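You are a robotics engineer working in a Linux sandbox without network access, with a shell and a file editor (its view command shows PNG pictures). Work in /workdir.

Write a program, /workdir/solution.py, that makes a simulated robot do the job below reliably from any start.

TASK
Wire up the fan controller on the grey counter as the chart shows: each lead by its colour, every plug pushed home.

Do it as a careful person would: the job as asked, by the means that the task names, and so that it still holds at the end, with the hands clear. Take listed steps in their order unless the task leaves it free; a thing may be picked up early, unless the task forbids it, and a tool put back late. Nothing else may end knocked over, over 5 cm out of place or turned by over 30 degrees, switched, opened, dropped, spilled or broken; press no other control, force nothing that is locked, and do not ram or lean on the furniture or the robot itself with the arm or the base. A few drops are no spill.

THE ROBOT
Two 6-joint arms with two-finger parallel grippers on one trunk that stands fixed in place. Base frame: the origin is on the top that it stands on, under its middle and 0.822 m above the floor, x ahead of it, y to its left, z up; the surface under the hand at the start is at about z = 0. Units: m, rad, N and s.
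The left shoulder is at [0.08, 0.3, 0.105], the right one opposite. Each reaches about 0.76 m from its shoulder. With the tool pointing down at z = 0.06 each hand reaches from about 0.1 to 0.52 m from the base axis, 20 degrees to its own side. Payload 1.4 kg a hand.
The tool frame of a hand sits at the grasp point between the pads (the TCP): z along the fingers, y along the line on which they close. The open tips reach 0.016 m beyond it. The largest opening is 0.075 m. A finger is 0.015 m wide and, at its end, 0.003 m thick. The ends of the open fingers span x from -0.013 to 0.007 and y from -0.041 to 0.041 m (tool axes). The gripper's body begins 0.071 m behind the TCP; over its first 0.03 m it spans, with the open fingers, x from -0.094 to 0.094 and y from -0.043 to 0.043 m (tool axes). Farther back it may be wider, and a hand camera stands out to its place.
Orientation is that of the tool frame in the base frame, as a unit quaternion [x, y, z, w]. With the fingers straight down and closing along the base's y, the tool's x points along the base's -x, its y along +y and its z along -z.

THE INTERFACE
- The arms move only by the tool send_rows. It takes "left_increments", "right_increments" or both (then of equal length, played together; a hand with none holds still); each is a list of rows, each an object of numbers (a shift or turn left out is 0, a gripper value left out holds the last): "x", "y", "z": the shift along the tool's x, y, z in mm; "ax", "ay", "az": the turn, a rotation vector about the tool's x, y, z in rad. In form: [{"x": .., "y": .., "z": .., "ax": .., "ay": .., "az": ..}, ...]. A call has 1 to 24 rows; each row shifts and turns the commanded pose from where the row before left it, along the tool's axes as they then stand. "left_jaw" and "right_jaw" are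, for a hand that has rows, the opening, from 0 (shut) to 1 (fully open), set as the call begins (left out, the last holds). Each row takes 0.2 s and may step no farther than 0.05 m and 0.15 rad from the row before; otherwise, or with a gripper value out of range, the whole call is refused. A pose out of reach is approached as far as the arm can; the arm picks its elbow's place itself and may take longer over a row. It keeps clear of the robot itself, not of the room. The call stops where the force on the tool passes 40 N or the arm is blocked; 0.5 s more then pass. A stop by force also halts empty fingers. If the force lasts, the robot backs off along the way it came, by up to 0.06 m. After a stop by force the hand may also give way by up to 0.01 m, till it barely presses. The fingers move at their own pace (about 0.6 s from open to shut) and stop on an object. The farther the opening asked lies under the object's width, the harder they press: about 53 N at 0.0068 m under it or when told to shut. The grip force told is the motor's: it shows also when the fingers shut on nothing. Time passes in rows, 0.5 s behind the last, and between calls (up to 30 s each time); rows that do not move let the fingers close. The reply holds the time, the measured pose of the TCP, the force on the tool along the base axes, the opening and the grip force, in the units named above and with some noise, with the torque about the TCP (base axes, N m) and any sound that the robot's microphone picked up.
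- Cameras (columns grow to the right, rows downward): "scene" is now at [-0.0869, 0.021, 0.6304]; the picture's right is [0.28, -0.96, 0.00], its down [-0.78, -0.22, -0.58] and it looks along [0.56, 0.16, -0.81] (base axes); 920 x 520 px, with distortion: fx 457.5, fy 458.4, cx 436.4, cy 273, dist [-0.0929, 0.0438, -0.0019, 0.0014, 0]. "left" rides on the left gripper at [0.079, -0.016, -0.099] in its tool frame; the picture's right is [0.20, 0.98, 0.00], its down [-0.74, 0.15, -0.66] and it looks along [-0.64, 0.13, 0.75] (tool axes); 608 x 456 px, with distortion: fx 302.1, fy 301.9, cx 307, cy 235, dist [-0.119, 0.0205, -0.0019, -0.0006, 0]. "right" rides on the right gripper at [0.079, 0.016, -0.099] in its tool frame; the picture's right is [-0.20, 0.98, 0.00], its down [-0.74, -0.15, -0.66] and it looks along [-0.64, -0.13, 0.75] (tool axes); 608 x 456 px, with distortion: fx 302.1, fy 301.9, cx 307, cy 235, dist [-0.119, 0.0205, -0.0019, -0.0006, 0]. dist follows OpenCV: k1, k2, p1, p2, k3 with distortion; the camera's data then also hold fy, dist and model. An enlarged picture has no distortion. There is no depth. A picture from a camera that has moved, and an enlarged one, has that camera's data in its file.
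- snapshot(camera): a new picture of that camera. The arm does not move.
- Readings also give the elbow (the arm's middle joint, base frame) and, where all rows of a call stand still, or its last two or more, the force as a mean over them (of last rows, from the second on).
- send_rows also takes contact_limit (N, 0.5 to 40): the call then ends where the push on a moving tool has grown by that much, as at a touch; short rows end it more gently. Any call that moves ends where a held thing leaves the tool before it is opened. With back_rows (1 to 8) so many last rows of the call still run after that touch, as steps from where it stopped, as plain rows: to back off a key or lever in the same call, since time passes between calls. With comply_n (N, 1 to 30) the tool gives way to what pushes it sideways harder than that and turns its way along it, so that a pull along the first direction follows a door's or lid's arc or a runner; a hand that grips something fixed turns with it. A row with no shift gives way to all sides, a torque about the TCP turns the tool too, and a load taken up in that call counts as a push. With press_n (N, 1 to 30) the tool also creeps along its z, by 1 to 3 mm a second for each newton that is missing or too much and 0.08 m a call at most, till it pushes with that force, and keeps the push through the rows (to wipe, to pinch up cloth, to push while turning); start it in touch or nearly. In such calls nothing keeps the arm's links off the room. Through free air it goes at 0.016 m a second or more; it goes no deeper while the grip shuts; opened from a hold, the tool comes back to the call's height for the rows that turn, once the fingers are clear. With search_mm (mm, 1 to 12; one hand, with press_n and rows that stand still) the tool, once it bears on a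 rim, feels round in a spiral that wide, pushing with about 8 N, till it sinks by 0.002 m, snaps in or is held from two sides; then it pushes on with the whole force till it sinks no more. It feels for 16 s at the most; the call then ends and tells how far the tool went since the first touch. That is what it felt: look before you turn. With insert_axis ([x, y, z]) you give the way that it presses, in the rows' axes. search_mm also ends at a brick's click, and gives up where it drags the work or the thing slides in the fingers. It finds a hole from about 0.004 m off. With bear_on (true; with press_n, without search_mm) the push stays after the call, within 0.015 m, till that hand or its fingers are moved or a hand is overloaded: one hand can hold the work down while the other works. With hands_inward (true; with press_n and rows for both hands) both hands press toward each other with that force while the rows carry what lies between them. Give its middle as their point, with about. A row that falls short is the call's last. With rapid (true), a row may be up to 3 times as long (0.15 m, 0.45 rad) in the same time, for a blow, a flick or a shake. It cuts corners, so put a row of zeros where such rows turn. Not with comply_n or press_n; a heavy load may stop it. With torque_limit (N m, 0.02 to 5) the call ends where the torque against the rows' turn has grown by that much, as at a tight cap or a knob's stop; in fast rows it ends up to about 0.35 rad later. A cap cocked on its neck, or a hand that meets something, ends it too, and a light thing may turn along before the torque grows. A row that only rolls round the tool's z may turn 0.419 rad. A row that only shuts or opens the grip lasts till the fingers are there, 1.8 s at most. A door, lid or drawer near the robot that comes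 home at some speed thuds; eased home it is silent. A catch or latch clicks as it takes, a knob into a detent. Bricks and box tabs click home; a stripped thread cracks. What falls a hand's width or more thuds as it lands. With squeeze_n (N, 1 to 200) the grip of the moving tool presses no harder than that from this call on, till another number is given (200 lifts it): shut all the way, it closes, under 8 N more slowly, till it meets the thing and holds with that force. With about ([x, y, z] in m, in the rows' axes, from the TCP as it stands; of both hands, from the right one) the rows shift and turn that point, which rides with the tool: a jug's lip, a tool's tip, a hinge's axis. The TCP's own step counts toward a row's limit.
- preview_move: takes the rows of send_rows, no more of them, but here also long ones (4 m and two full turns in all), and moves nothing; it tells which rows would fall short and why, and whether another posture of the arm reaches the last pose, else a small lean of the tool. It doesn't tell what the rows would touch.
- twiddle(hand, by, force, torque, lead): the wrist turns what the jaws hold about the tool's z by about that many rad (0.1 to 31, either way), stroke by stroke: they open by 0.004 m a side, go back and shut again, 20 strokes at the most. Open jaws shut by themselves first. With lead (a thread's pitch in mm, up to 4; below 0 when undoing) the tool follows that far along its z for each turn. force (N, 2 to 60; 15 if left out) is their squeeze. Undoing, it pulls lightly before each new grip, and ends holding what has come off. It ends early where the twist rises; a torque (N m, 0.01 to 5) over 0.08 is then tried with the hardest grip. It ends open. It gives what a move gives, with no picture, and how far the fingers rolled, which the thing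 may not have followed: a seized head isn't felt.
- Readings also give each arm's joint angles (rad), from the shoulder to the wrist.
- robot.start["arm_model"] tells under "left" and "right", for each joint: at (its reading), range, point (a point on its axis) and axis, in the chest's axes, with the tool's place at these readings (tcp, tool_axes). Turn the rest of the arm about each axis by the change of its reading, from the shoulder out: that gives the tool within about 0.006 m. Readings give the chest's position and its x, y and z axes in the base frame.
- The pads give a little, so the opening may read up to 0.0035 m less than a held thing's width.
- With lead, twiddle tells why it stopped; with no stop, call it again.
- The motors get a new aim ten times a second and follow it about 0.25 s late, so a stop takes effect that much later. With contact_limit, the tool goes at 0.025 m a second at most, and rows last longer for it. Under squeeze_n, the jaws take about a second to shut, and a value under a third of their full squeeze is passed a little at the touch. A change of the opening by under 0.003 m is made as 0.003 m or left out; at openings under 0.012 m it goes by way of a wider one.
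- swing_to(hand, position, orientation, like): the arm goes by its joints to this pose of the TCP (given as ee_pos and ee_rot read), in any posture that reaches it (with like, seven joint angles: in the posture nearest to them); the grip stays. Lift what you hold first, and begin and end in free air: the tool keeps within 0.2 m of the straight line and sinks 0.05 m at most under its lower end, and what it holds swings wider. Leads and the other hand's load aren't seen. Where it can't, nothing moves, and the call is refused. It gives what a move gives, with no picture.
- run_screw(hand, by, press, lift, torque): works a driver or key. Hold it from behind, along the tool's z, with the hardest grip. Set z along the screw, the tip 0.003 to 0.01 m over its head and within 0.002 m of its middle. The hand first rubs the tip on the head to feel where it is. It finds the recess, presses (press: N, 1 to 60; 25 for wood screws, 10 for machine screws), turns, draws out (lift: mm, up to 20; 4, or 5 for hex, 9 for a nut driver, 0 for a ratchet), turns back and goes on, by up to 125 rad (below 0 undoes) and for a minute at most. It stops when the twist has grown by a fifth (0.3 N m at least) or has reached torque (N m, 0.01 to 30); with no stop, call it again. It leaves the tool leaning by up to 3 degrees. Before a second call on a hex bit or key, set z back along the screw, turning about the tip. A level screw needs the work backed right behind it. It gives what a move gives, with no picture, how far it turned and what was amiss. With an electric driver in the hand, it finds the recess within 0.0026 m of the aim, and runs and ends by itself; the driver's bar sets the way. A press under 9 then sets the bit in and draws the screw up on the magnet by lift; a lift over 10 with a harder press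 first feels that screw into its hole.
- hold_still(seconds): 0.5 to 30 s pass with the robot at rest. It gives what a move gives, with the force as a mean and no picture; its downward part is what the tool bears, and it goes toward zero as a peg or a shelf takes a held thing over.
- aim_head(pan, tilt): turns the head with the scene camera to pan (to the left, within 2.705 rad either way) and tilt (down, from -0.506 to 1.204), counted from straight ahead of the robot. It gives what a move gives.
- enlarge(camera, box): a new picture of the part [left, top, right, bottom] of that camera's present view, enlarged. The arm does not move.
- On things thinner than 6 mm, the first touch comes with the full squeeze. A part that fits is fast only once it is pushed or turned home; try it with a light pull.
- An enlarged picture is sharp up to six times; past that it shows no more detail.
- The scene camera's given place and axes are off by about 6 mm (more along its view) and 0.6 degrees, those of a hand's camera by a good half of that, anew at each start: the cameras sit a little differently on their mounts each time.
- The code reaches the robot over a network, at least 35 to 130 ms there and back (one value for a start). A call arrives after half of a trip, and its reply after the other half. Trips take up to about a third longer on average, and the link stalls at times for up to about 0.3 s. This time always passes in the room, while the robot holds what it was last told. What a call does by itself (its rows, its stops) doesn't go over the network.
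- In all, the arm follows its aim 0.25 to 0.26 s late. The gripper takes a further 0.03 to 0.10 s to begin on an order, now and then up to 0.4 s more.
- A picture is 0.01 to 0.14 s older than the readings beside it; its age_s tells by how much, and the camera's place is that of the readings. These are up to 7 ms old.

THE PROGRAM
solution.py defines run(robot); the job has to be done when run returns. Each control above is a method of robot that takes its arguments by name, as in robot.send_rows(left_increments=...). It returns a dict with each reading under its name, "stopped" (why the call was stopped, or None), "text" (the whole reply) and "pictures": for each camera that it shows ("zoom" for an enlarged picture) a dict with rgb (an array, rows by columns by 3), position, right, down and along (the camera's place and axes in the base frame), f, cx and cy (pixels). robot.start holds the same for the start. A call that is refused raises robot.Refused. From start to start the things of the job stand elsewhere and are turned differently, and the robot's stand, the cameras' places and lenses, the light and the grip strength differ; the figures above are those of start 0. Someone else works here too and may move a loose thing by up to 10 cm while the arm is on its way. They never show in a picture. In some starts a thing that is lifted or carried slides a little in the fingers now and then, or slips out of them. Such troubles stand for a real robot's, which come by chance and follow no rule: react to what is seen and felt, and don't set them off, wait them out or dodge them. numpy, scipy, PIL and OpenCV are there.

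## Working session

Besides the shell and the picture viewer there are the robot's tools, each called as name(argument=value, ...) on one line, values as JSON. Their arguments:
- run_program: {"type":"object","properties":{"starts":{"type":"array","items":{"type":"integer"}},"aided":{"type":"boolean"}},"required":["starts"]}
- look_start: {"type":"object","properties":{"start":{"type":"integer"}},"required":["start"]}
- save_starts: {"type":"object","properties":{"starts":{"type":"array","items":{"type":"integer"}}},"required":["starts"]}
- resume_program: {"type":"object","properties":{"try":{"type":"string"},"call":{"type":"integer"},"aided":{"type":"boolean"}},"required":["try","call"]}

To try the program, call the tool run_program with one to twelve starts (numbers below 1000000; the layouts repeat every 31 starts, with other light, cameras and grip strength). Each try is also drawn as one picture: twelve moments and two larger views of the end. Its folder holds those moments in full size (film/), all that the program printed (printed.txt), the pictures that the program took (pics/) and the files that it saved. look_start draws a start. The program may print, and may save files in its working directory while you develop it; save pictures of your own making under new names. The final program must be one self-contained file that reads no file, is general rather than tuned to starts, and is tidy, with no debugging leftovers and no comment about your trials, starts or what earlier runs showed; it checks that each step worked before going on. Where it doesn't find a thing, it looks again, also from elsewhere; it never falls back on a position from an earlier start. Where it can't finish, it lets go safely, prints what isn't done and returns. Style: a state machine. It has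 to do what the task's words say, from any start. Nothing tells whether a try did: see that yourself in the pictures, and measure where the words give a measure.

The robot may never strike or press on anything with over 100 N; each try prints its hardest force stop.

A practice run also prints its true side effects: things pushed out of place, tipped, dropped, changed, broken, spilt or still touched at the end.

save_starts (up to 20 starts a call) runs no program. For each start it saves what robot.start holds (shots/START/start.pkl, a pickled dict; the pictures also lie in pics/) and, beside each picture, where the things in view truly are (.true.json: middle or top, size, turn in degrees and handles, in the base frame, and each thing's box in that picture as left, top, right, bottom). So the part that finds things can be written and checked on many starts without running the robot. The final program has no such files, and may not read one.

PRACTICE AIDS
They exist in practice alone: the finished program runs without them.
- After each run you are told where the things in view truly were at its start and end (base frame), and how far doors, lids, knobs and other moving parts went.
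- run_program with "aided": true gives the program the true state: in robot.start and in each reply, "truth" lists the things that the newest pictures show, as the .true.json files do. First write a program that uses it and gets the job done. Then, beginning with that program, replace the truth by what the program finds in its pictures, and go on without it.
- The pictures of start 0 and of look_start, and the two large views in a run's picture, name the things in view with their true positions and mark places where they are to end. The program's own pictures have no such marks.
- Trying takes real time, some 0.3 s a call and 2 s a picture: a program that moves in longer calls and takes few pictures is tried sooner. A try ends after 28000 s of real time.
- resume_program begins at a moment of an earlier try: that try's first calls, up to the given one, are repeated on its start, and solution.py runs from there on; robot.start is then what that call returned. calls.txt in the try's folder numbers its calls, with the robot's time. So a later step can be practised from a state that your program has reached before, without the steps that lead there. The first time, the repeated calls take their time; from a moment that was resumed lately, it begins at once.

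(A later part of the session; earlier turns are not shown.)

```bash
cd /workdir; cat dev/parts/50_job.py
```

```text
# --------------------------------------------------------------------------- the job

class Held:
    """A plug in the fingers (tool frame)."""

    def __init__(self, colour, pose, score):
        self.pose, self.score, self.angle = pose, score, pose[3]
        (self.front,), (self.axis,) = held_pose(pose[None])
        self.tip = self.front + PIN_LENGTH[colour] * self.axis
        self.pivot = self.front - (BODY - 0.002) * self.axis
        self.length = norm(self.tip - self.pivot)

    def standoff(self, lean):
        """How far the pivot is from a wall that the plug leans on, by its tip or by its front."""
        return max(self.length * np.sin(lean) + 0.0018, norm(self.front - self.pivot) * np.sin(lean) + CORNER_RADIUS)


@dataclass
class Plan:
    """How a plug is to be taken, and where to lay it down if it cannot go straight to its socket."""
    cost: float
    plug: Plug
    grip: Grip
    rest: Plug = None


class Job:
    """The state machine: each state is a method that returns the next one."""

    def __init__(self, robot):
        self.robot = robot
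        self.arms = {hand: Arm(robot, hand) for hand in SIDE}
        self.counter = Counter(robot)
        self.attempts = dict.fromkeys(PIN_LENGTH, 0)
        self.colour = self.socket = self.other_end = None
        self.plan = self.arm = self.held = self.fixture = self.ring = self.ring_radius = self.level = self.stroke = None
        self.seating, self.failures = {}, []
        self.turnings = self.approaches = self.jams = 0

    def run(self):
        state = self.prepare
        while state:
            try:
                state = state()
            except (Setback, self.robot.Refused) as trouble:
                print(f"{self.colour} lead, {self.socket}: {trouble}")
                state = self.recover

    # ---- moving about

    def travel(self, place, axes, **options):
        """Takes the working arm to a pose, clear of everything that stands on the way."""
        arm = self.arm
        way = self.counter.route(arm.hand, arm.posture, arm.solve(place, axes), self.held.tip if self.held else PINCH)
        if not arm.follow(way[1:] if arm.parked else way, **options):
            raise Setback("the arm was stopped on its way")

    def park(self, arm):
        """Takes an arm out of the scene camera's sight."""
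        if not arm.parked:
            arm.parked = arm.follow([at_height(arm.hand, arm.posture, max(arm.place[2], 0.24)), PARK[arm.hand]], step=0.045)
            arm.told = arm.place, arm.axes

    def use(self, arm):
        """Makes this the working arm, with the other one out of its way."""
        for other in self.arms.values():
            if other is not arm:
                self.park(other)
        self.arm = arm

    def hover(self, part, grip, height):
        """Takes the open hand to that height over a plug or cable that it has seen; returns where it will take it."""
        arm, (place, axes) = self.arm, part.grasp(grip)
        above, axes = arm.told[0] + (place - arm.place) * [1, 1, 0], axes @ arm.axes.T @ arm.told[1]
        if not arm.play([(above, axes), (above + (place[2] + height - arm.place[2]) * UP, axes)], 0.012,
                        rest=1, opening=PICK_OPENING):
            raise Setback("the hand cannot get to the lead")
        return place

    # ---- planning

    def awkwardness(self, plug, grip):
        """What it costs to work at a plug with this grip; infinite where the hand cannot get there."""
        place, axes = plug.grasp(grip)
        for shift in (-0.05 * axes[:, 2], 0.04 * UP, 0):
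            if (joints := inverse(grip.hand, place + shift, axes, 0.07)) is None:
                return np.inf
        room = self.counter.clearance(place, axes)
        if room < -0.008:
            return np.inf
        cramped = 1.2 * ramp(room, 0.008, -0.002) + 70 * max(-room, 0) + 0.8 * ramp(joints[2], 2.45, 2.65)
        hidden = plug.centre[2] < 0.03 and self.counter.sight_margin(place + axes @ self.arms[grip.hand].lens.origin,
                                                                     plug.centre + 0.008 * plug.axis) < 0
        return cramped + hidden + 2.4 * abs(grip.roll) + self.counter.intrusion(place, axes)

    def insertions(self, hand, tilts, margin):
        """Cost, heading and tilt of the ways for this arm to work at the present socket, the best first."""
        socket, options = self.counter.socket(self.socket), []
        home = bearing(shoulder(hand) - socket)
        for turn, tilt in product(np.linspace(-0.8, 0.8, 9), tilts):
            axes = tool_axes(home + turn, -tilt)
            place = socket + REACH * UP - axes @ PINCH
            room = min(self.counter.clearance(place + 0.01 * UP, axes), 0.02)
            if room > margin / 2 and inverse(hand, place + 0.02 * UP - margin * direction(home), axes, 0.1) is not None:
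                intrusion = self.counter.intrusion(place, axes, self.socket)
                options.append((0.01 * abs(turn) + 0.06 * tilt + 0.06 * intrusion - room, home + turn, tilt))
        return sorted(options)

    def least_angle(self, hand):
        """The least angle between fingers and plug with which this arm can work at the present socket."""
        return min(tilt for _, _, tilt in self.insertions(hand, INSERT_TILTS, 0.012))

    def wall(self, hand, angle):
        """The best case wall for standing up a plug held at that angle: a point of its edge, the way in, two tool tilts."""
        counter, options = self.counter, []
        socket, least = counter.socket(self.socket), max(self.least_angle(hand) - 0.04, INSERT_TILTS[2])
        for (edge, normal), last, skew in product(counter.walls(), (least, least + 0.1, least + 0.2), (0, 0.3, -0.3)):
            inward, first = direction(bearing(normal) + skew), max(min(angle - EASY_LEAN, STEEPEST_TILT), last)
            height = OVER_WALL - 0.036 * (1 - np.cos(angle - first))
            poses = [(edge + up * UP - back * inward - axes @ PIVOT, axes) for up, back, tilt in (
                (0.06, 0.02, first), (0.036 * np.cos(angle - first), 0.006, first), (height, 0.055, first),
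                (height, 0.025, first), (OVER_WALL + WALL_SLIDE, 0.006, last))
                for axes in [tool_axes(bearing(inward), -tilt)]]
            tether = norm(edge - counter.socket(self.other_end)) if self.other_end in counter.seated else 0
            if tether > TETHER or angle - first > GREATEST_LEAN or any(inverse(hand, *pose, 0.08) is None for pose in poses):
                continue
            room = min(counter.clearance(place + 0.004 * UP, axes, 0.012) for place, axes in poses)
            if room > 0.004:
                detour = norm(edge - self.arms[hand].place) + 2 * norm(edge - socket) + 2 * norm(edge - shoulder(hand))
                risk = (2 * abs(skew) + 0.3 * ramp(tether, TETHER - 0.07, TETHER) + ramp(room, 0.011, 0.004)
                        + counter.intrusion(*poses[3]) + 0.5 * counter.intrusion(*poses[3], self.socket))
                options.append((detour + risk + 1.5 * last, edge, inward, first, last))
        return min(options, key=lambda option: option[0])[1:] if options else None

    def seating_grips(self):
        """The cost of each hand and angle of grip from which a plug can be brought into the present socket."""
        grips, socket = {}, self.counter.socket(self.socket)
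        for hand in SIDE:
            if ways := self.insertions(hand, INSERT_TILTS, 0.012):
                crossing = ramp(self.counter.arch_distance(np.linspace(socket, shoulder(hand), 30)).min(), 0.045, 0.035)
                grips |= {(hand, angle): 5 * ways[0][0] + crossing + 0.3 * angle
                          for angle in PICK_ANGLES if self.wall(hand, angle)}
        least = min(grips.values(), default=0)
        return {grip: 0.2 + cost - least for grip, cost in grips.items() if cost < least + 0.35}

    def spots(self):
        """Places on the open counter that the present lead can reach, and a measure of the clutter there."""
        counter = self.counter
        grid = lattice(np.arange(0.10, 0.50, 0.025), np.arange(-0.35, 0.58, 0.025), [0.006])
        blocks = np.vstack([CASES, TABS, BACKDROP])
        free = (block_distance(counter.to_panel(grid), blocks) > 0.035) & (block_distance(grid, ROBOT_FEET) > 0.04)
        free &= counter.sight_margin(counter.view.origin, grid) > 0.02
        if self.other_end in counter.seated:
            free &= norm(grid - counter.socket(self.other_end), axis=1) < TETHER - 0.08
        return grid[free], counter.clutter([colour for colour in PIN_LENGTH if colour != self.colour])

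    def resting_poses(self, plug):
        """Cost and pose of the ways for a plug to lie, the cheapest first, and how far its cable will turn it back."""
        spots, clutter = self.spots()
        trailing = spots - plug.centre + 0.14 * direction(plug.heading)
        haul = norm(spots - plug.centre, axis=1) + 0.25 * ramp(norm(trailing, axis=1), 0.13, 0.03)
        haul += sum(0.15 * ramp(norm(spots - centre, axis=1), 0.09, 0.03) for centre, _ in self.failures)
        options = []
        for heading in np.radians(np.arange(0, 360, 15)):
            axis, strains = direction(heading), wrap(bearing(trailing.T) - heading)
            crowding = np.max([ramp(clutter(spots + along * axis), 0.02, 0.008)
                               for along in (0.02, 0, -0.02, -0.04)], axis=0)
            costs = haul + 0.08 * abs(strains) + 0.03 * abs(wrap(heading - plug.heading)) + 0.15 * crowding
            options += [(cost, Plug(spot, axis), 0.8 * strain) for cost, spot, strain in zip(costs, spots, strains)]
        return sorted(options, key=lambda option: option[0])

    def ready(self, plug):
        """Whether a hand can easily take a plug that lies like this and seat it."""
        return any(self.awkwardness(plug, Grip(hand, np.pi / 2 - angle)) < 0.05 for hand, angle in list(self.seating)[::-1])

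    def lay_plan(self, plug, grip, poses, cable=None):
        """The cheapest way to lay a plug, taken itself or by its cable, where it can be taken for seating; else None."""
        for share in (1, 0.6, 0):
            for cost, rest, spring in poses:
                turns = np.linspace(min(share * spring, 0) - 0.3, max(share * spring, 0) + 0.3, 4)
                goal = cable.carried(plug, rest) if cable else rest
                if self.awkwardness(goal, replace(grip, roll=0)) < 0.05 and all(
                        self.ready(Plug(rest.centre, direction(rest.heading + turn))) for turn in turns):
                    return Plan(1.3 - 0.5 * share + cost, cable or plug, grip, goal)
        return None

    def effort(self, part, grip):
        """The cost of taking a plug or a piece of cable with this grip; what has failed at its place costs more."""
        return self.awkwardness(part, grip) + sum(
            0.15 + 0.25 * (grip.hand == other.hand and grip.flipped == other.flipped) + 0.3 * (grip == other)
            for centre, other in self.failures if norm(centre - part.centre) < 0.015)

    def plans(self, plug):
        """Ways to get this plug into a hand that can seat it."""
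        found = [Plan(cost + self.effort(plug, grip := Grip(hand, tilt, roll)), plug, grip)
                 for (hand, angle), cost in self.seating.items() for roll in PICK_ROLLS
                 if abs(tilt := np.pi / 2 - plug.dip - angle) < 0.6]
        if all(plan.cost > 0.9 for plan in found):
            poses = self.resting_poses(plug)
            for hand, flipped in product(SIDE, (False, True)):
                effort, grip = min(((self.effort(plug, grip := Grip(hand, tilt, roll, flipped)), grip)
                                    for tilt in LAY_TILTS for roll in PICK_ROLLS), key=lambda option: option[0])
                if effort < np.inf and (plan := self.lay_plan(plug, grip, poses)):
                    found.append(replace(plan, cost=plan.cost + effort))
        if all(plan.cost > 1.7 for plan in found):
            found += self.tug_plans(plug)
        return [plan for plan in found if plan.cost < np.inf]

    def tug_plans(self, plug=None):
        """Ways to draw a plug into the open by its cable; an unseen one is taken to be far from the seated end."""
        counter, options = self.counter, []
        clutter = counter.clutter([colour for colour in PIN_LENGTH if colour != self.colour])
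        for cable in counter.cable(self.colour):
            behind = (plug.centre - cable.centre) @ plug.axis if plug else 1
            away = (norm(cable.centre - plug.centre + 0.03 * plug.axis) if plug
                    else max(0.3 - norm(cable.centre - counter.socket(self.other_end)), 0) / 2)
            if behind > 0.026 and away < 0.13:
                cost = 7 * away + 0.5 * ramp(clutter(cable.centre[None])[0], 0.02, 0.008)
                options += [(cost + self.effort(cable, grip := Grip(hand, tilt, 0, flipped)), cable, grip)
                            for hand, tilt, flipped in product(SIDE, LAY_TILTS[:3], (False, True))]
        for effort, cable, grip in sorted(options, key=lambda option: option[0])[:4]:
            poses = [pose for pose in self.resting_poses(plug or cable) if norm(pose[1].centre - (plug or cable).centre) > 0.07]
            if effort < np.inf and (plan := self.lay_plan(plug or cable, grip, poses, cable)):
                return [replace(plan, cost=plan.cost + effort + 0.5)]
        return []

    def lookout(self, point):
        """The arm and posture whose camera looks at this point from near and along the rows, high over the leads."""
        options = []
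        for arm, turn, tilt, back, aside in product(self.arms.values(), np.linspace(-1.8, 1.8, 9), np.linspace(-0.6, 0.9, 5),
                                                    np.arange(-0.1, 0.4, 0.05), np.linspace(-0.12, 0.12, 5)):
            place = point + [-back, aside, LOOKOUT_HEIGHT]
            axes = tool_axes(bearing(shoulder(arm.hand) - place) + turn, tilt)
            if (joints := inverse(arm.hand, place, axes, 0.05)) is not None:
                sight = point - place - axes @ arm.lens.origin
                off_middle = norm(arm.lens.axes @ axes.T @ unit(sight) - [0, -0.15, 1])
                crowding = ramp(self.counter.clearance(place, axes), 0.04, 0.02) + ramp(joints[2], 2.3, 2.6)
                options.append((norm(sight[:2]) + abs(sight[0]) + max(off_middle, 0.2) + crowding, arm, joints))
        return min(options, key=lambda option: option[0])[1:]

    def failed_at(self, plug):
        """How often a plug was tried for at this place."""
        return sum(norm(centre - plug.centre) < 0.015 for centre, _ in self.failures)

    def choose(self, plugs):
        """Decides which of these plugs to take, and how; the state that takes it, or None."""
        return self.adopt([replace(plan, cost=plan.cost - 6 * min(plug.score, 0.8))
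                           for plug in plugs for plan in self.plans(plug)])

    def adopt(self, plans):
        """Gets ready for the cheapest of these plans; the state that begins it, or None."""
< truncated lines 254-358 >
...ler and its devices were not found.")
        return None

    def survey(self):
        """Sees which plugs are in their sockets, chooses the next empty one and finds a plug for it."""
        counter = self.counter
        for arm in self.arms.values():
            self.park(arm)
        counter.photograph()
        for name in [name for name in counter.seated if counter.looks_empty(name)]:
            print(f"The plug in {name} has come out.")
            del counter.seated[name]
        empty = [(colour, socket, other) for colour, *ends in WIRING for socket, other in (ends, ends[::-1])
                 if socket not in counter.seated and self.attempts[colour] < 20]
        if not empty:
            return self.finish
        self.colour, self.socket, self.other_end = min(empty, key=lambda entry: self.attempts[entry[0]] // 14)
        self.attempts[self.colour] += 1
        self.seating = self.seating_grips()
        plugs = counter.loose_plugs(self.colour, counter.view, counter.colour_map(self.colour), counter.grey)
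        return self.choose([plug for plug in plugs if self.failed_at(plug) < 4]) or self.search

    def search(self):
        """Looks for the plug with the hand cameras, from above and behind the cases; else it is drawn out by its cable."""
        counter = self.counter
        stations = counter.to_base([(0.11, 0.17, 0), (0.11, 0, 0), (0.11, -0.24, 0), (-0.1, 0.22, 0), (-0.1, -0.15, 0)])
        doubtful = []
        for station in sorted(stations, key=lambda station: norm(station - counter.socket(self.socket))):
            arm, posture = self.lookout(station)
            self.use(arm)
            if not arm.follow([at_height(arm.hand, arm.posture, LOOKOUT_HEIGHT + 0.02), posture]):
                raise Setback("the arm was stopped on its way")
            view = arm.look_round()
            grey = arm.grey * np.median(view.rgb) / arm.grey.mean()
            plugs = [plug for plug in counter.loose_plugs(self.colour, view, view.colour_map(self.colour, grey), grey)
                     if self.failed_at(plug) < 3]
            if state := self.choose([plug for plug in plugs if plug.score > 0.8]):
                return state
            doubtful += plugs
        self.attempts[self.colour] += 1
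        if state := self.adopt(self.tug_plans()) or self.choose(doubtful):
            return state
        raise Setback("no plug is seen where a hand can take it")

    def pick(self):
        """Comes down over the plug in steps, looking each time, and takes it near its rear end."""
        arm, planned, grip = self.arm, self.plan.plug, self.plan.grip
        expected = Plug(arm.own_place(planned.centre), planned.axis)
        place, axes = expected.grasp(grip)
        self.travel(place - 0.05 * axes[:, 2], axes, opening=PICK_OPENING)
        plug = self.sight_plug(expected, 400, (0.024, 0.6, 0.005), (0.06, np.pi, 0.01))
        shift = plug.centre - expected.centre
        found = Plug(planned.centre + shift * (norm(shift) > 0.018), plug.axis)
        awkward = self.awkwardness(found, grip) > self.awkwardness(planned, grip) + 0.3
        if plug.score > 0.63 and planned.score < 1 and (awkward or plug.axis @ planned.axis < 0.95):
            if state := self.choose([found]):
                return state
        self.failures.append((planned.centre, grip))
        for height, width in ((0.022, 220), (0.012, 200), (0.012, 200), (0.012, 200)):
            if plug.score < 0.63:
                raise Setback("the plug is not where it was")
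            place = self.hover(plug, grip, height)
            if height < 0.02:
                arm.lower(place - 0.004 * UP)
            seen = self.sight_plug(plug, width, (0.012, 0.3, 0.003), (0.025, 0.6, 0.008))
            plug = seen if seen.score > 0.6 or height > 0.02 else plug
            if height < 0.02:
                error = plug.grasp(grip)[0] - arm.place
                if error[2] > -0.0035 and abs(error @ plug.axis) < 0.0035 and norm(error[:2]) < 0.006:
                    break
                if -0.013 < error[2] < -0.0035:
                    arm.grip(2 * PICK_OPENING)  # wipes aside what lies under a finger
                arm.shift(0.014 * UP)
        else:
            raise Setback("the fingers do not get down round the plug")
        arm.grip(0, squeeze_n=FIRM_GRIP)
        if not arm.holds_plug():
            raise Setback("the fingers missed the plug")
        if norm(offset := plug.centre - planned.centre) < 0.03:
            arm.offsets.append((planned.centre, offset))
        arm.rise(0.04)
        if self.plan.rest:
            return self.lay_down
        self.sight_held(np.array([REACH - 0.001, -0.004, 0, np.pi / 2 - grip.tilt - plug.dip, 0, 0]), DOUBT_TAKEN)
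        return self.stand

    def tug(self):
        """Takes the lead by its cable."""
        arm, planned, grip = self.arm, self.plan.plug, self.plan.grip
        self.failures.append((planned.centre, grip))
        cable = Cable(arm.own_place(planned.centre), planned.axis)
        place, axes = cable.grasp(grip)
        self.travel(place - 0.05 * axes[:, 2], axes, opening=PICK_OPENING)
        for height, reach in ((0.022, 0.03), (0.012, 0.012)):
            view = arm.look_at(cable.centre, 300)
            mask = view.colour_map(self.colour, arm.grey * np.median(view.rgb) / arm.grey.mean())
            if pieces := [(centre, axis) for centre, axis in find_cable(view, mask, cable.centre, reach)
                          if abs(axis @ cable.axis) > 0.8]:
                centre, axis = min(pieces, key=lambda piece: norm(piece[0] - cable.centre))
                cable = Cable(centre + (cable.centre - centre) @ axis * axis, axis * np.sign(axis @ cable.axis))
            place = self.hover(cable, grip, height)
        arm.lower(place - 0.004 * UP)
        arm.grip(0, squeeze_n=CABLE_GRIP)
        if arm.opening < 0.0008:
            raise Setback("the fingers missed the cable")
        arm.rise(0.04)
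        return self.lay_down

    def lay_down(self):
        """Puts the plug where a hand can take it for seating."""
        arm, plan = self.arm, self.plan
        place, axes = plan.rest.grasp(replace(plan.grip, roll=0))
        place = arm.own_place(place)
        self.travel(place + 0.04 * UP, axes)
        arm.lower(place)
        arm.grip(PICK_OPENING)
        arm.rise(0.05)
        return self.survey

    def stand(self):
        """Unless the plug stands upright enough in the fingers, feels for a case's top with it and dips it by the wall."""
        arm, held = self.arm, self.held
        if not (0.010 < held.pose[0] < 0.0295 and abs(held.pose[1] + 0.003) < 0.009):
            raise Setback("the plug sits badly in the fingers")
        if held.angle < min(self.least_angle(arm.hand) + 0.35 + 0.07 * self.turnings, STEEPEST_TILT + 0.04):
            return self.carry
        self.turnings += 1
        self.fixture = self.wall(arm.hand, held.angle)
        if self.turnings > 4 or not self.fixture:
            raise Setback("the plug cannot be stood up in the fingers")
        edge, inward, tilt, _ = self.fixture
        axes, spot = tool_axes(bearing(inward), -tilt), arm.own_place(edge) + 0.014 * inward
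        self.travel(spot + 0.035 * UP - axes @ held.tip, axes)
        arm.steer(held.tip, spot + 0.014 * UP, step=0.008)
        touched = not arm.lower(arm.place - 0.03 * UP)
        place, axes = arm.place, arm.axes
        arm.shift(0.012 * UP, rest=1)
        self.sight_held(held.pose, DOUBT_TAKEN)  # the touch turns it a little
        held = self.held
        if touched:
            spot[2] = (place + axes @ held.tip)[2] + 0.001
        arm.steer(held.tip, spot + 0.008 * UP - 0.034 * inward, step=0.008)
        arm.steer(held.tip, spot + (OVER_WALL - held.length) * UP - 0.034 * inward, step=0.006)
        self.fixture = spot[2], *self.fixture[1:]
        return self.swing

    def swing(self):
        """Leads the hand over the plug's tip in a light grip, so that the wall swings the plug upright."""
        arm, held = self.arm, self.held
        top, inward, first, last = self.fixture
        for count in range(8):
            before = arm.where(held.tip)
            arm.shift(0.007 * inward + np.clip(top + OVER_WALL - held.length - before[2], -0.003, 0.003) * UP,
                      step=0.004, rest=1)
            if count and (arm.where(held.tip) - before) @ inward < 0.003:
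                break
        start, lean = arm.where(held.pivot), np.arcsin(arm.axes @ held.axis @ inward)
        wall = start + held.standoff(lean) * inward + (top + OVER_WALL - held.length - start[2]) * UP
        arm.shift(-0.005 * inward, step=0.004)
        arm.grip(0, squeeze_n=LIGHT_GRIP)
        for done, part in ((0, 0.3), (0.3, 0.55), (0.55, 0.75), (0.75, 0.9), (0.9, 1)):
            turn = Rotation.from_rotvec((part - done) * (first - last + LAST_LEAN) * np.cross(inward, UP)).as_matrix()
            left = lean + part * (LAST_LEAN - lean)
            height = held.length * np.cos(left) + WALL_SLIDE * min(0.2 + part, 1)
            arm.steer(held.pivot, wall - held.standoff(left) * inward + height * UP, turn, 0.003)
        arm.grip(0, squeeze_n=FIRM_GRIP)
        arm.shift(-0.012 * inward)
        arm.rise(0.035)
        self.sight_held(held.pose + [0.002, -0.002, 0, last + 0.1 - held.angle, 0, 0], DOUBT_TAKEN)
        return self.stand

    def carry(self):
        """Brings the plug over its socket."""
        arm, socket = self.arm, self.counter.socket(self.socket)
        self.ring, self.ring_radius, self.level = arm.own_place(socket), RING_RADIUS, np.eye(3)
        self.jams = 0
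        ways = self.insertions(arm.hand, [self.held.angle], 0)
        if not ways:
            raise Setback("the socket is out of reach with this grip")
        axes = tool_axes(ways[0][1], -self.held.angle)
        for aside in (0, 0.016, -0.016):
            self.travel(self.ring + 0.04 * UP + aside * axes[:, 1] - axes @ self.held.tip, axes)
            arm.settle(-0.012 * UP)
            if self.sight_socket(RING_SOUGHT, 330):
                break
        else:
            raise Setback("the socket is not seen under the plug")
        self.sight_held(self.held.pose, DOUBT_TAKEN / 2)
        arm.offsets.append((socket, self.ring - socket))
        return self.aim

    def aim(self):
        """Brings the pin's tip over the hole and sets the plug straight; corrections shrink where the arm overshoots."""
        arm, gain, last = self.arm, 1.0, np.zeros(3)
        self.approaches += 1
        if self.approaches > 10:
            raise Setback("the plug does not go in")
        for count in range(8):
            if self.held.angle > STEEPEST_TILT + 0.1:
                return self.stand
            if self.held.angle < INSERT_TILTS[0] - 0.15:
                raise Setback("the plug has folded in the fingers")
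            straight = self.lean < 0.025 + 0.004 * count
            if count and straight and self.miss < 0.0007 + 0.0001 * count and -0.007 < self.depth < -0.001:
                break
            turn = np.eye(3) if straight else turn_between(self.axes @ self.held.axis, self.way_in)
            error = self.to_hole + (0.004 if self.depth > -0.018 else 0.008) * UP
            if error @ last < -0.3 * (last @ last):
                gain = max(0.6 * gain, 0.4)
            swing = (np.eye(3) - turn) @ self.axes @ self.held.tip
            arm.settle(gain * error + swing, turn)
            if not self.sight_socket(RING_KNOWN if count or self.approaches > 1 else RING_NEARED):
                return self.carry
            last = error
        return self.enter

    def enter(self):
        """Lowers the pin into the hole; one that rests on the rim looks sunk too, but sinks no deeper under a push."""
        stroke = self.stroke = Stroke(self.arm, self.held.tip, -self.depth)
        stroke.advance(5, TOUCH_FORCE)
        seen = self.sight_socket(RING_KNOWN)
        before, aside = self.sunk
        if not seen or before > -0.001 and aside < 0.0013:
            stroke.advance(4, max(ENTRY_FORCE, stroke.force + 3))
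            seen &= self.sight_socket(RING_KNOWN)
            sunk, aside = self.sunk
            if not seen or stroke.snapped or aside < 0.0015 and sunk > np.clip(before + 0.001, 0.002, 0.005):
                return self.push
        if stroke.touched and self.lean < 0.1:
            self.gauge_ring()
        return self.withdraw

    def push(self):
        """Pushes the plug home: till it has snapped in, or its body is down on the ring, and it stands firm."""
        stroke = self.stroke
        for _ in range(6):
            firm = stroke.advance(3, GREATEST_FORCE)
            if firm and (stroke.snapped or self.sight_socket(RING_KNOWN)
                         and self.sunk[0] > PIN_LENGTH[self.colour] - 0.0008 and self.sunk[1] < 0.001):
                self.counter.seated[self.socket] = self.colour
                return self.release
            if firm or not stroke.snapped and self.sight_socket(RING_KNOWN) and self.lean > 0.14:
                break
        self.jams += 1
        return self.withdraw

    def withdraw(self):
        """Lifts the pin off the socket; after a jam, high enough for a fresh look at the whole plug."""
        arm, stroke = self.arm, self.stroke
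        jammed = self.sunk[0] > 0.004 or self.lean > 0.1
        for rise in (0.014, 0.024) if jammed else (0.001, 0.008, 0.014):
            arm.play([(stroke.start + rise * UP, stroke.axes)], 0.003, rest=2)
            if self.sight_socket(*(RING_SOUGHT, 280) if jammed else (RING_KNOWN,)) and self.depth < -0.002:
                break
        if jammed:
            self.sight_held(self.held.pose, DOUBT_TAKEN)
        return self.aim

    def release(self):
        arm = self.arm
        self.failures.clear()
        self.stroke.ease()
        arm.grip(PICK_OPENING)
        arm.shift(-0.08 * arm.axes[:, 2], step=0.01, contact_limit=5)
        return self.survey

    def recover(self):
        """Lifts the hand clear; a plug that it still holds goes back on the open counter."""
        arm, plan = self.arm, self.plan
        if not arm or arm.parked:
            return self.survey
        if arm.holds_plug() and not plan.rest:
            arm.grip(0, squeeze_n=FIRM_GRIP)
            arm.rise(0.04, 0.005)
            here = Plug(arm.place * [1, 1, 0], direction(bearing(arm.axes[:, 0])))
            self.plan = self.lay_plan(here, Grip(arm.hand, 0.55), self.resting_poses(here))
            if self.plan:
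                return self.lay_down
        arm.grip(PICK_OPENING, squeeze_n=FIRM_GRIP)
        arm.rise(0.04)
        return self.survey

    def finish(self):
        for arm in self.arms.values():
            self.park(arm)
        missing = [socket for socket in SOCKETS if socket not in self.counter.seated]
        print("Not done: no plug is home in " + ", ".join(missing) if missing else "All twelve plugs are home.")
        return None


def run(robot):
    Job(robot).run()
```

```bash
cd /workdir; sed -n 250,362p dev/parts/50_job.py
```

```text
                           for plug in plugs for plan in self.plans(plug)])

    def adopt(self, plans):
        """Gets ready for the cheapest of these plans; the state that begins it, or None."""
        if not plans:
            return None
        self.plan = min(plans, key=lambda plan: plan.cost)
        self.use(self.arms[self.plan.grip.hand])
        self.held, self.turnings, self.approaches = None, 0, 0
        return self.tug if isinstance(self.plan.plug, Cable) else self.pick

    # ---- looking with the hand camera

    def sight_plug(self, expected, width, *ranges):
        """The loose plug that is expected; it is sought within these ranges of place, heading and depth in turn."""
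        view = self.arm.look_at(expected.centre, width)
        mask, found = view.colour_map(self.colour, self.arm.grey, True), []
        for reach, turn, depth in ranges:
            found.append(Plug(*fit_loose_plug(view, mask, self.colour, expected.centre, expected.axis, reach, turn, depth)))
            if found[-1].score > 0.82:
                break
        return max(found, key=lambda plug: plug.score)

    def sight_held(self, usual, doubt, width=180):
        """Fits the plug in the fingers in a close picture, which it returns."""
        arm = self.arm
        if not arm.holds_plug():
            raise Setback("the plug has left the fingers")
        view = arm.look(held_pose(usual[None] - [0.004, 0, 0, 0, 0, 0])[0][0], width)
        mask = view.colour_map(self.colour, arm.grey, True)
        fit = fit_held_plug(view, mask, self.colour, usual, doubt)
        if fit[1] < (self.held.score - 0.12 if self.held else 0.8):
            other = fit_held_plug(view, mask, self.colour, usual, DOUBT_SLIPPED)
            fit = other if other[1] > max(fit[1] + 0.12, 0.72) else fit
        if fit[1] > 0.55:
            self.held = Held(self.colour, *fit)
        elif doubt is not DOUBT_FIRM:
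            raise Setback("the plug is not properly in the fingers")
        return view

    def sight_socket(self, doubt, width=180):
        """Fits the held plug and the socket's ring, whose face also tells the true vertical; False if the ring is hidden."""
        view = self.sight_held(self.held.pose, DOUBT_FIRM, width)
        arm, held = self.arm, self.held
        hidden = np.zeros(view.rgb.shape[:2], np.uint8)
        corners = np.hstack(ridge_points(view, held.front[None], held.axis[None], held.pose[5:], (0, BODY)))[0]
        cv2.fillConvexPoly(hidden, cv2.convexHull(corners.astype(np.int32)), 1)
        ring, up, score = fit_ring(arm.in_base(view, self.axes), self.ring, self.ring_radius, doubt,
                                   cv2.dilate(hidden, np.ones((7, 7))) > 0, arm.grey)
        if seen := score > (0.5 if doubt is RING_SOUGHT else 0.3):
            righting = turn_between(up, UP)
            self.ring, self.level = arm.place + righting @ (ring - arm.place), righting @ self.level
        return seen

    def gauge_ring(self):
        """Corrects the ring's distance from the camera while the pin's tip rests on it."""
        scale = np.clip(1 + self.depth / (self.camera - self.ring)[2], 0.95, 1.05)
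        self.ring, self.ring_radius = self.camera + scale * (self.ring - self.camera), scale * self.ring_radius

    @property
    def axes(self):
        """The tool's true axes."""
        return self.level @ self.arm.axes

    @property
    def camera(self):
        return self.arm.place + self.axes @ self.arm.lens.origin

    @property
    def to_hole(self):
        """The way from the pin's tip to the middle of the socket's face."""
        return self.ring - self.arm.place - self.axes @ self.held.tip

    @property
    def depth(self):
        return self.to_hole[2]

    @property
    def miss(self):
        return norm(self.to_hole[:2])

    @property
    def sunk(self):
        """How deep the pin looks to be in the hole and how far beside it, whatever their distances from the camera."""
        axis, sight = self.axes @ self.held.axis, self.ring - self.camera
        along, _, aside = np.linalg.solve(np.column_stack([axis, sight, unit(np.cross(axis, sight))]), self.to_hole)
        return -along, abs(aside)

    @property
    def way_in(self):
        """Straight down; after a jam a little to and fro in the one direction that the camera judges less well."""
        return unit(0.07 * (0, 0, 1, -1)[self.jams % 4] * direction(bearing(self.axes[:, 0])) - UP)

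    @property
    def lean(self):
        """How far the pin points from its way in."""
        return norm(self.axes @ self.held.axis - self.way_in)

    # ---- states

    def prepare(self):
        for arm in self.arms.values():
            arm.calibrate()
            self.park(arm)
        for pan, tilt in ((0.28, 0.98), (0.2, 0.9), (0.36, 1.04)):
            self.counter.aim(pan, tilt)
            if self.counter.find_devices():
                return self.survey
        print("Not done: the controller and its devices were not found.")
        return None

    def survey(self):
        """Sees which plugs are in their sockets, chooses the next empty one and finds a plug for it."""
```

```bash
cd /workdir; cat dev/parts/00_head.py dev/parts/10_kin.py
```

```text
"""Wires the fan controller: each plug is picked up, stood upright in the fingers and pushed into its socket."""
import re
from dataclasses import dataclass, replace
from itertools import permutations, product

import cv2
import numpy as np
from numpy.linalg import norm
from scipy.spatial.transform import Rotation

# The chart, in an order that keeps the finished arches of cable on the far side of the working arm.
WIRING = [("red", "controller POWER", "battery POWER"), ("blue", "controller FAN", "blower FAN"),
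          ("white", "controller ALARM", "buzzer ALARM"), ("green", "controller MEAT", "hub MEAT"),
          ("yellow", "controller PIT", "hub PIT"), ("orange", "battery LIGHT", "grill LIGHT")]

# The leads: hue range in degrees, and the measures of their plugs.
HUES = {"red": (-14, 12), "orange": (17, 35), "yellow": (39, 76), "green": (115, 160), "blue": (205, 240)}
PIN_LENGTH = {"yellow": 0.014, "green": 0.014, "white": 0.014, "blue": 0.0095, "red": 0.0095, "orange": 0.0095}
PIN_RADIUS = {"yellow": 0.00175, "green": 0.00175, "white": 0.00175, "blue": 0.00275, "red": 0.00275, "orange": 0.00275}
TAPER, TIP_SHARE = 0.0019, 0.55  # the length of a pin's tapered end, and what is left of its radius there
BODY, RADIUS, CORNER_RADIUS, CHAMFER = 0.028, 0.0056, 0.006, 0.00065
BOOT = [(-0.029, 0.0039), (-0.037, 0.0029)]  # two places along the boot, from the body's front, and its radii there
CABLE_RADIUS = 0.002
TETHER = 0.35  # how far from its seated end a lead's free plug may be taken

# The screwed-down devices, measured from the controller's middle socket: sockets (x, y), blocks (x0, x1, y0, y1, top).
RING_RADIUS, TOP = 0.0095, 0.040
SOCKETS = {
    "controller PIT": (0, 0.1), "controller MEAT": (0, 0.05), "controller ALARM": (0, 0),
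    "controller FAN": (0, -0.05), "controller POWER": (0, -0.1),
    "hub PIT": (0.1825, 0.249), "hub MEAT": (0.1825, 0.193), "buzzer ALARM": (0.1825, 0.0705),
    "blower FAN": (0.1825, -0.0595), "battery POWER": (0.1825, -0.1915), "battery LIGHT": (0.1825, -0.2475),
    "grill LIGHT": (0.1825, -0.369)}
CASES = np.array([(-0.034, 0.075, -0.124, 0.124, TOP), (0.149, 0.222, 0.162, 0.279, TOP),
                  (0.149, 0.222, 0.033, 0.107, TOP), (0.149, 0.222, -0.099, -0.018, TOP),
                  (0.149, 0.222, -0.278, -0.160, TOP), (0.149, 0.222, -0.405, -0.331, TOP)])
TABS = np.array([(0.008, 0.032, -0.146, 0.146, 0.005), (0.173, 0.198, -0.427, 0.301, 0.005)])
BACKDROP = np.array([(0.230, 0.290, 0.239, 0.259, 0.135), (0.230, 0.290, 0.183, 0.203, 0.135),  # probes
                     (0.222, 0.262, 0.048, 0.092, 0.07), (0.222, 0.295, -0.138, -0.020, 0.045),  # beacon, blower
                     (0.220, 0.290, -0.379, -0.359, 0.14), (0.265, 0.325, -0.397, -0.341, 0.135),  # lamp
                     (0.285, 0.400, -0.300, 0.220, 0.50)])  # chart

# The robot: links, joint ranges, and what stands on the counter (base frame).
SIDE = {"left": 1, "right": -1}
UPPER_ARM, FOREARM, FOREARM_BEND, WRIST, HAND = 0.264, 0.2522, 0.2403, 0.074, np.array([0.044, 0.0, 0.166])
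JOINT_LOW = np.array([-2.58, -1.535, 0.55, -1.535, -1.535, -2.059])
JOINT_HIGH = np.array([2.58, 2.059, 3.054, 1.535, 1.535, 2.059])
WRIST_STIFFNESS = np.array([13.0, 11.0, 9.0])
JOINT_LAG = np.array([2.0, 5.0, 4.0, 9.0, 9.0, 8.0]) / 1000  # how far friction leaves a joint behind its command
PARK = {"left": np.array([1.45, 0.25, 1.1, 1.3, 0.0, 0.0]), "right": np.array([-0.9, -0.2, 1.5, 1.4, 0.0, 0.0])}
ROBOT_FEET = np.array([(0.0, 0.125, 0.24, 0.36, 0.165), (0.0, 0.125, -0.36, -0.24, 0.165),
                       (0.02, 0.10, 0.20, 0.40, 0.02), (0.02, 0.10, -0.40, -0.20, 0.02),
                       (-0.10, 0.07, -0.07, 0.07, 0.70)])

# The hand (tool frame): edges of an open finger, balls (x, y, z, radius) that fill a finger and the rest.
FINGER_EDGES = np.array([
    [[0.0045, 0.0373, 0.0158], [-0.0036, 0.0373, 0.0159]], [[-0.0033, 0.0373, 0.0164], [-0.0134, 0.0375, 0.0061]],
    [[0.0072, 0.0368, 0.0152], [0.0070, 0.0387, -0.0199]], [[0.0072, 0.0402, 0.0144], [0.0069, 0.0442, -0.0069]]])
FINGER_ENDS = np.array(list(product((-0.013, 0.007), (-0.012, 0.012), (0.016,))))  # their corners as they come down round a plug
FINGER_BALLS = np.vstack([[(0.001, 0.002, 0.011, 0.004), (0.001, 0.004, -0.020, 0.006), (-0.003, 0.012, -0.050, 0.012)],
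                          np.linspace((-0.012, 0.002, 0.001, 0.004), (-0.086, 0.008, -0.068, 0.006), 7)])
HAND_BALLS = np.array([(x, y, -0.092, 0.02) for x in (-0.074, -0.044, -0.012) for y in (-0.023, 0.023)]
                      + [(-0.044, 0, -0.13, 0.04), (-0.044, 0, -0.18, 0.04), (0.04, 0, -0.11, 0.02),
                         (0.088, -0.012, -0.11, 0.02), (0.088, 0.012, -0.11, 0.02)])
PINCH = np.array([0.001, 0.0, 0.011])  # where the pads hold a plug
REACH = 0.0215  # how far the plug's body is to stand out from there
FULL_OPENING, PICK_OPENING = 0.075, 0.020
LIGHT_GRIP, CABLE_GRIP, FIRM_GRIP = 2, 20, 200
LOOKOUT_HEIGHT = 0.18
TOUCH_FORCE, ENTRY_FORCE, HOME_FORCE, GREATEST_FORCE = 4.5, 11, 15, 27
PICK_ANGLES = np.radians([35, 46, 57, 66, 76, 88])  # between the fingers and a plug as it is taken
PICK_ROLLS, LAY_TILTS = (0, 0.25, -0.25), np.radians([0, 15, -15, 30, -30])
INSERT_TILTS = np.radians(np.arange(11, 37, 3))
STEEPEST_TILT, EASY_LEAN, GREATEST_LEAN = np.radians([40, 34, 60])
PIVOT = np.array([-0.005, 0.0, 0.011])  # about where the rear end of its body lies, on which it turns in a light grip
LAST_LEAN = 0
OVER_WALL, WALL_SLIDE = 0.009, 0.006  # the pivot's height over a wall's edge, and how far the tip is drawn up the wall

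# How far off a held plug may be from the expected reach, offset, side, angle and slew.
DOUBT_TAKEN = np.array([0.005, 0.004, 0.001, 0.18, 0.025])
DOUBT_FIRM = np.array([0.0007, 0.0007, 0.001, 0.03, 0.025])
DOUBT_SLIPPED = np.array([0.007, 0.005, 0.001, 0.60, 0.025])

# How far off a socket's ring may be from where it is expected: across the view, along it and in lean.
RING_SOUGHT, RING_NEARED, RING_KNOWN = (0.026, 0.015, 0.14), (0.007, 0.006, 0.04), (0.007, 0.002, 0.012)

UP = np.array([0.0, 0.0, 1.0])


class Setback(Exception):
    """A step did not work; the job goes on from a fresh look."""


def unit(vectors):
    return vectors / np.maximum(norm(vectors, axis=-1, keepdims=True), 1e-12)


def ramp(values, zero, one):
    return np.clip((values - zero) / (one - zero), 0, 1)


def wrap(angle):
    return (angle + np.pi) % (2 * np.pi) - np.pi


def lattice(*values):
    """Every combination of these values, one to a row."""
    return np.stack(np.meshgrid(*values), axis=-1).reshape(-1, len(values))


def bearing(vector):
    return np.arctan2(vector[1], vector[0])


def direction(heading, rise=0.0):
    return np.stack([np.cos(heading) * np.cos(rise), np.sin(heading) * np.cos(rise), np.sin(rise) + 0 * heading], axis=-1)


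# --------------------------------------------------------------------------- kinematics

def about(axis, angle):
    """Rotation about the x (0), y (1) or z (2) axis."""
    i, j = (axis + 1) % 3, (axis + 2) % 3
    matrix = np.eye(3)
    matrix[i, i] = matrix[j, j] = np.cos(angle)
    matrix[j, i], matrix[i, j] = np.sin(angle), -np.sin(angle)
    return matrix


def turn_between(start, end):
    """The shortest rotation that takes one direction to another."""
    axis = np.cross(start, end)
    return Rotation.from_rotvec(unit(axis) * np.arctan2(norm(axis), start @ end)).as_matrix()


def tool_axes(heading, tilt):
    """Fingers down with the camera's side toward heading; a positive tilt raises the camera."""
    return about(2, heading) @ about(1, -tilt) @ about(0, np.pi)


def shoulder(hand):
    return np.array([0.06, 0.3 * SIDE[hand], 0.105])


def forward(hand, joints):
    swing, lift, elbow, pitch, yaw, roll = joints
    reach = sum(length * np.array([np.sin(angle), 0, np.cos(angle)]) for length, angle in (
        (UPPER_ARM, lift), (FOREARM, lift + elbow - FOREARM_BEND), (WRIST, lift + elbow + pitch)))
    axes = about(2, swing) @ about(1, lift + elbow + pitch) @ about(0, yaw) @ about(2, roll)
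    return shoulder(hand) + about(2, swing) @ (reach + [0.02, 0, 0]) + axes @ HAND, axes


def inverse(hand, place, axes, spare=0.0):
    """Joint angles for a tool pose, or None unless every joint has that much to spare."""
    wrist = place - axes @ HAND - shoulder(hand)
    swing = bearing(wrist)
    local = about(2, -swing) @ axes
    pitch = np.arctan2(local[0, 2], local[2, 2]) % (2 * np.pi)
    out, up = norm(wrist[:2]) - 0.02 - WRIST * np.sin(pitch), wrist[2] - WRIST * np.cos(pitch)
    cosine = (out ** 2 + up ** 2 - UPPER_ARM ** 2 - FOREARM ** 2) / (2 * UPPER_ARM * FOREARM)
    if abs(cosine) > 1 or norm(wrist[:2]) < 0.07:
        return None
    bend = np.arccos(cosine)
    lift = np.arctan2(out, up) - np.arctan2(FOREARM * np.sin(bend), UPPER_ARM + FOREARM * cosine)
    joints = np.array([swing, lift, bend + FOREARM_BEND, pitch - lift - bend - FOREARM_BEND,
                       np.arcsin(np.clip(-local[1, 2], -1, 1)), np.arctan2(local[1, 0], local[1, 1])])
    return joints if np.all((joints > JOINT_LOW + spare) & (joints < JOINT_HIGH - spare)) else None


def jacobian(hand, joints, point):
    """How a point of the tool moves with each joint."""
    places = np.array([place + axes @ point for place, axes in (
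        forward(hand, joints + 1e-5 * step) for step in np.eye(7, 6))])
    return (places[:6] - places[6]).T / 1e-5


def moved(hand, joints, place):
    """The same arm with its tool at this place, or None; the hand swings outward no more than it must."""
    yaw, roll = np.clip(joints, JOINT_LOW + 0.06, JOINT_HIGH - 0.06)[4:]
    wrist, out = about(0, yaw) @ about(2, roll), (place - shoulder(hand))[:2]
    swing = bearing(out) - np.arcsin(np.clip((wrist @ HAND)[1] / norm(out), -1, 1))
    postures = (inverse(hand, place, about(2, swing) @ about(1, slant) @ wrist, 0.05)
                for slant in joints[1:4].sum() - np.arange(0, 1.6, 0.04))
    return next((posture for posture in postures if posture is not None), None)


def at_height(hand, joints, height):
    """The same arm with its tool straight above or below, as near to that height as it gets."""
    x, y, z = forward(hand, joints)[0]
    postures = (moved(hand, joints, np.array([x, y, level])) for level in np.linspace(height, z, 8))
    return next((posture for posture in postures if posture is not None), joints)


def steps_through(postures, count):
    """Postures at even steps along the straight lines of the joints through these ones."""
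    return [start + (end - start) * part / count for start, end in zip(postures, postures[1:])
            for part in range(count)] + [postures[-1]]


def link_points(hand, joints):
    """Points along the upper arm and the forearm."""
    place, axes = forward(hand, joints)
    elbow = shoulder(hand) + about(2, joints[0]) @ [0.02 + UPPER_ARM * np.sin(joints[1]), 0, UPPER_ARM * np.cos(joints[1])]
    return np.array(steps_through([shoulder(hand), elbow, place - axes @ HAND], 12))


def hand_balls(place, axes, opening):
    """Centres and radii of balls that fill the hand."""
    finger = FINGER_BALLS + [0, opening / 2, 0, 0]
    balls = np.vstack([finger, finger * [1, -1, 1, 1], HAND_BALLS])
    return place + balls[:, :3] @ axes.T, balls[:, 3]


def block_distance(points, blocks):
    """Distance of each point from the nearest block."""
    low = np.column_stack([blocks[:, 0], blocks[:, 2], -np.ones(len(blocks))])
    outside = np.maximum(low - points[..., None, :], points[..., None, :] - blocks[:, [1, 3, 4]])
    return (norm(np.maximum(outside, 0), axis=-1) + np.minimum(outside.max(axis=-1), 0)).min(axis=-1)
```

```bash
cd /workdir; cat > /tmp/r56.py <<'E'
import glob,re,numpy as np
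rows=[]
for f in sorted(glob.glob('runs/056_start*/log.txt')):
    for l in open(f):
        if 'RESULT' in l:
            p=l.split('RESULT')[1].split()
            v=int(p[0]); c=p[1]; a,last,r,o=map(float,p[2:6])
            if p[6]=='LOST': rows.append((v,c,a,last,r,o,None,None,None))
            else: rows.append((v,c,a,last,r,o,*map(float,p[6:9])))
print(len(rows))
for v in range(5):
    R=[r for r in rows if r[0]==v]
    ok=[r for r in R if r[6] is not None]
    d=np.array([r[6]-r[3] for r in ok]); re_=np.array([r[7]-r[4] for r in ok])
    print(v,len(R),'lost',len(R)-len(ok),'final-last mean %.1f sd %.1f'%(d.mean(),d.std()),'>20:',(d>20).sum(),'reach change %.1f'%re_.mean(), 'reach>29', sum(r[7]>29 for r in ok))
for lo,hi in ((0,50),(50,60),(60,70),(70,80),(80,90),(90,120)):
    R=[r for r in rows if lo<=r[2]<hi]
    print('angle',lo,hi,len(R),'lost',sum(r[6] is None for r in R))
for lo,hi in ((-15,-9),(-9,-7),(-7,-5),(-5,-3),(-3,-1),(-1,5)):
    R=[r for r in rows if lo<r[5]<=hi]
    print('off',lo,hi,len(R),'lost',sum(r[6] is None for r in R))
for c in 'red green blue yellow'.split():
    R=[r for r in rows if r[1]==c]
    print(c,len(R),'lost',sum(r[6] is None for r in R))
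for r in rows:
    if r[6] is None: print(r[:6])
E
python /tmp/r56.py; cat dev/swingtest.py
```

```text
234
0 47 lost 9 final-last mean 7.7 sd 6.5 >20: 1 reach change 2.5 reach>29 0
1 47 lost 5 final-last mean 9.4 sd 9.7 >20: 1 reach change 2.3 reach>29 1
2 47 lost 8 final-last mean 9.9 sd 5.7 >20: 1 reach change 2.4 reach>29 0
3 47 lost 10 final-last mean 7.2 sd 6.1 >20: 1 reach change 2.4 reach>29 1
4 46 lost 6 final-last mean 6.1 sd 5.9 >20: 0 reach change 2.5 reach>29 1
angle 0 50 29 lost 0
angle 50 60 63 lost 5
angle 60 70 64 lost 9
angle 70 80 34 lost 8
angle 80 90 24 lost 8
angle 90 120 20 lost 8
off -15 -9 20 lost 8
off -9 -7 35 lost 1
off -7 -5 60 lost 6
off -5 -3 58 lost 11
off -3 -1 38 lost 7
off -1 5 23 lost 5
red 64 lost 12
green 57 lost 10
blue 61 lost 11
yellow 52 lost 5
(3, 'green', 70.0, 17.0, 21.0, -5.0)
(0, 'green', 95.0, 17.0, 21.0, -0.0)
(4, 'green', 97.0, 17.0, 22.0, 0.0)
(0, 'green', 108.0, 17.0, 22.0, 0.0)
(1, 'blue', 69.0, 17.0, 19.0, -10.0)
(1, 'red', 87.0, 17.0, 20.0, 0.0)
(2, 'green', 87.0, 17.0, 18.0, -2.0)
(3, 'blue', 86.0, 17.0, 21.0, -1.0)
(3, 'blue', 101.0, 17.0, 21.0, 0.0)
(0, 'yellow', 71.0, 17.0, 21.0, -5.0)
(1, 'red', 66.0, 17.0, 21.0, -3.0)
(3, 'red', 65.0, 17.0, 21.0, -4.0)
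(0, 'red', 70.0, 17.0, 19.0, -4.0)
(2, 'green', 72.0, 33.0, 20.0, -9.0)
(2, 'green', 69.0, 17.0, 23.0, -5.0)
(2, 'red', 58.0, 17.0, 21.0, -10.0)
(3, 'yellow', 56.0, 17.0, 21.0, -12.0)
(4, 'yellow', 66.0, 17.0, 23.0, -9.0)
(0, 'red', 81.0, 17.0, 20.0, -3.0)
(1, 'blue', 65.0, 17.0, 18.0, -9.0)
(0, 'red', 58.0, 17.0, 21.0, -1.0)
(2, 'blue', 68.0, 17.0, 19.0, -6.0)
(3, 'yellow', 96.0, 17.0, 20.0, -1.0)
(2, 'red', 66.0, 17.0, 21.0, -4.0)
(4, 'blue', 91.0, 17.0, 19.0, -1.0)
(2, 'red', 67.0, 17.0, 19.0, -10.0)
(0, 'red', 57.0, 17.0, 21.0, -5.0)
(3, 'blue', 81.0, 17.0, 19.0, -3.0)
(4, 'yellow', 89.0, 17.0, 20.0, -2.0)
(3, 'red', 70.0, 17.0, 22.0, -5.0)
(0, 'green', 57.0, 17.0, 22.0, -9.0)
(2, 'blue', 70.0, 17.0, 18.0, -8.0)
(3, 'blue', 84.0, 17.0, 24.0, -3.0)
(4, 'blue', 89.0, 17.0, 25.0, -3.0)
(4, 'red', 90.0, 17.0, 21.0, -1.0)
(0, 'green', 91.0, 17.0, 19.0, -3.0)
(1, 'green', 73.0, 17.0, 20.0, -3.0)
(3, 'blue', 71.0, 17.0, 19.0, -4.0)
import sys,time; sys.path.insert(0,'/workdir/dev')
import dbg,sol,numpy as np
VAR=[(2,.006,0),(5,.006,0),(2,.001,0),(2,.003,.26),(5,.003,.26)]
class S: n=0; t=time.time()
sw=sol.Job.swing
def swing(j):
    v=S.n%len(VAR); S.n+=1; sol.LIGHT_GRIP,sol.WALL_SLIDE,sol.LAST_LEAN=VAR[v]; h=j.held; last=j.fixture[3]
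    try: r=sw(j)
    except sol.Setback as e: dbg.L('RESULT',v,j.colour,*np.degrees([h.angle,last]).round(),*(h.pose[:2]*1000).round(),'LOST'); raise
    finally: sol.WALL_SLIDE=.006
    dbg.L('RESULT',v,j.colour,*np.degrees([h.angle,last]).round(),*(h.pose[:2]*1000).round(),np.degrees(j.held.angle).round(),*(j.held.pose[:2]*1000).round(1))
    return j.recover
sol.Job.swing=swing
sol.Job.carry=lambda j:j.recover
sv=sol.Job.survey
W=list(sol.WIRING); W=[W[0],W[3],W[1],W[4]]
def survey(j):
    j.failures.clear(); k=sum(j.attempts.values())//3%4; sol.WIRING=[W[k]]
    c=W[k][0]; tot=sum(j.attempts.values()); j.attempts=dict.fromkeys(j.attempts,0); j.attempts['orange']=tot
    r=sv(j); return j.survey if r==j.search else r
sol.Job.survey=survey
def run(robot):
    import io,contextlib
    with contextlib.redirect_stdout(io.StringIO()): dbg.main(robot,shots=(),stop=lambda j,n:n=='survey' and (S.n>=30 or sum(j.attempts.values())>48))
```

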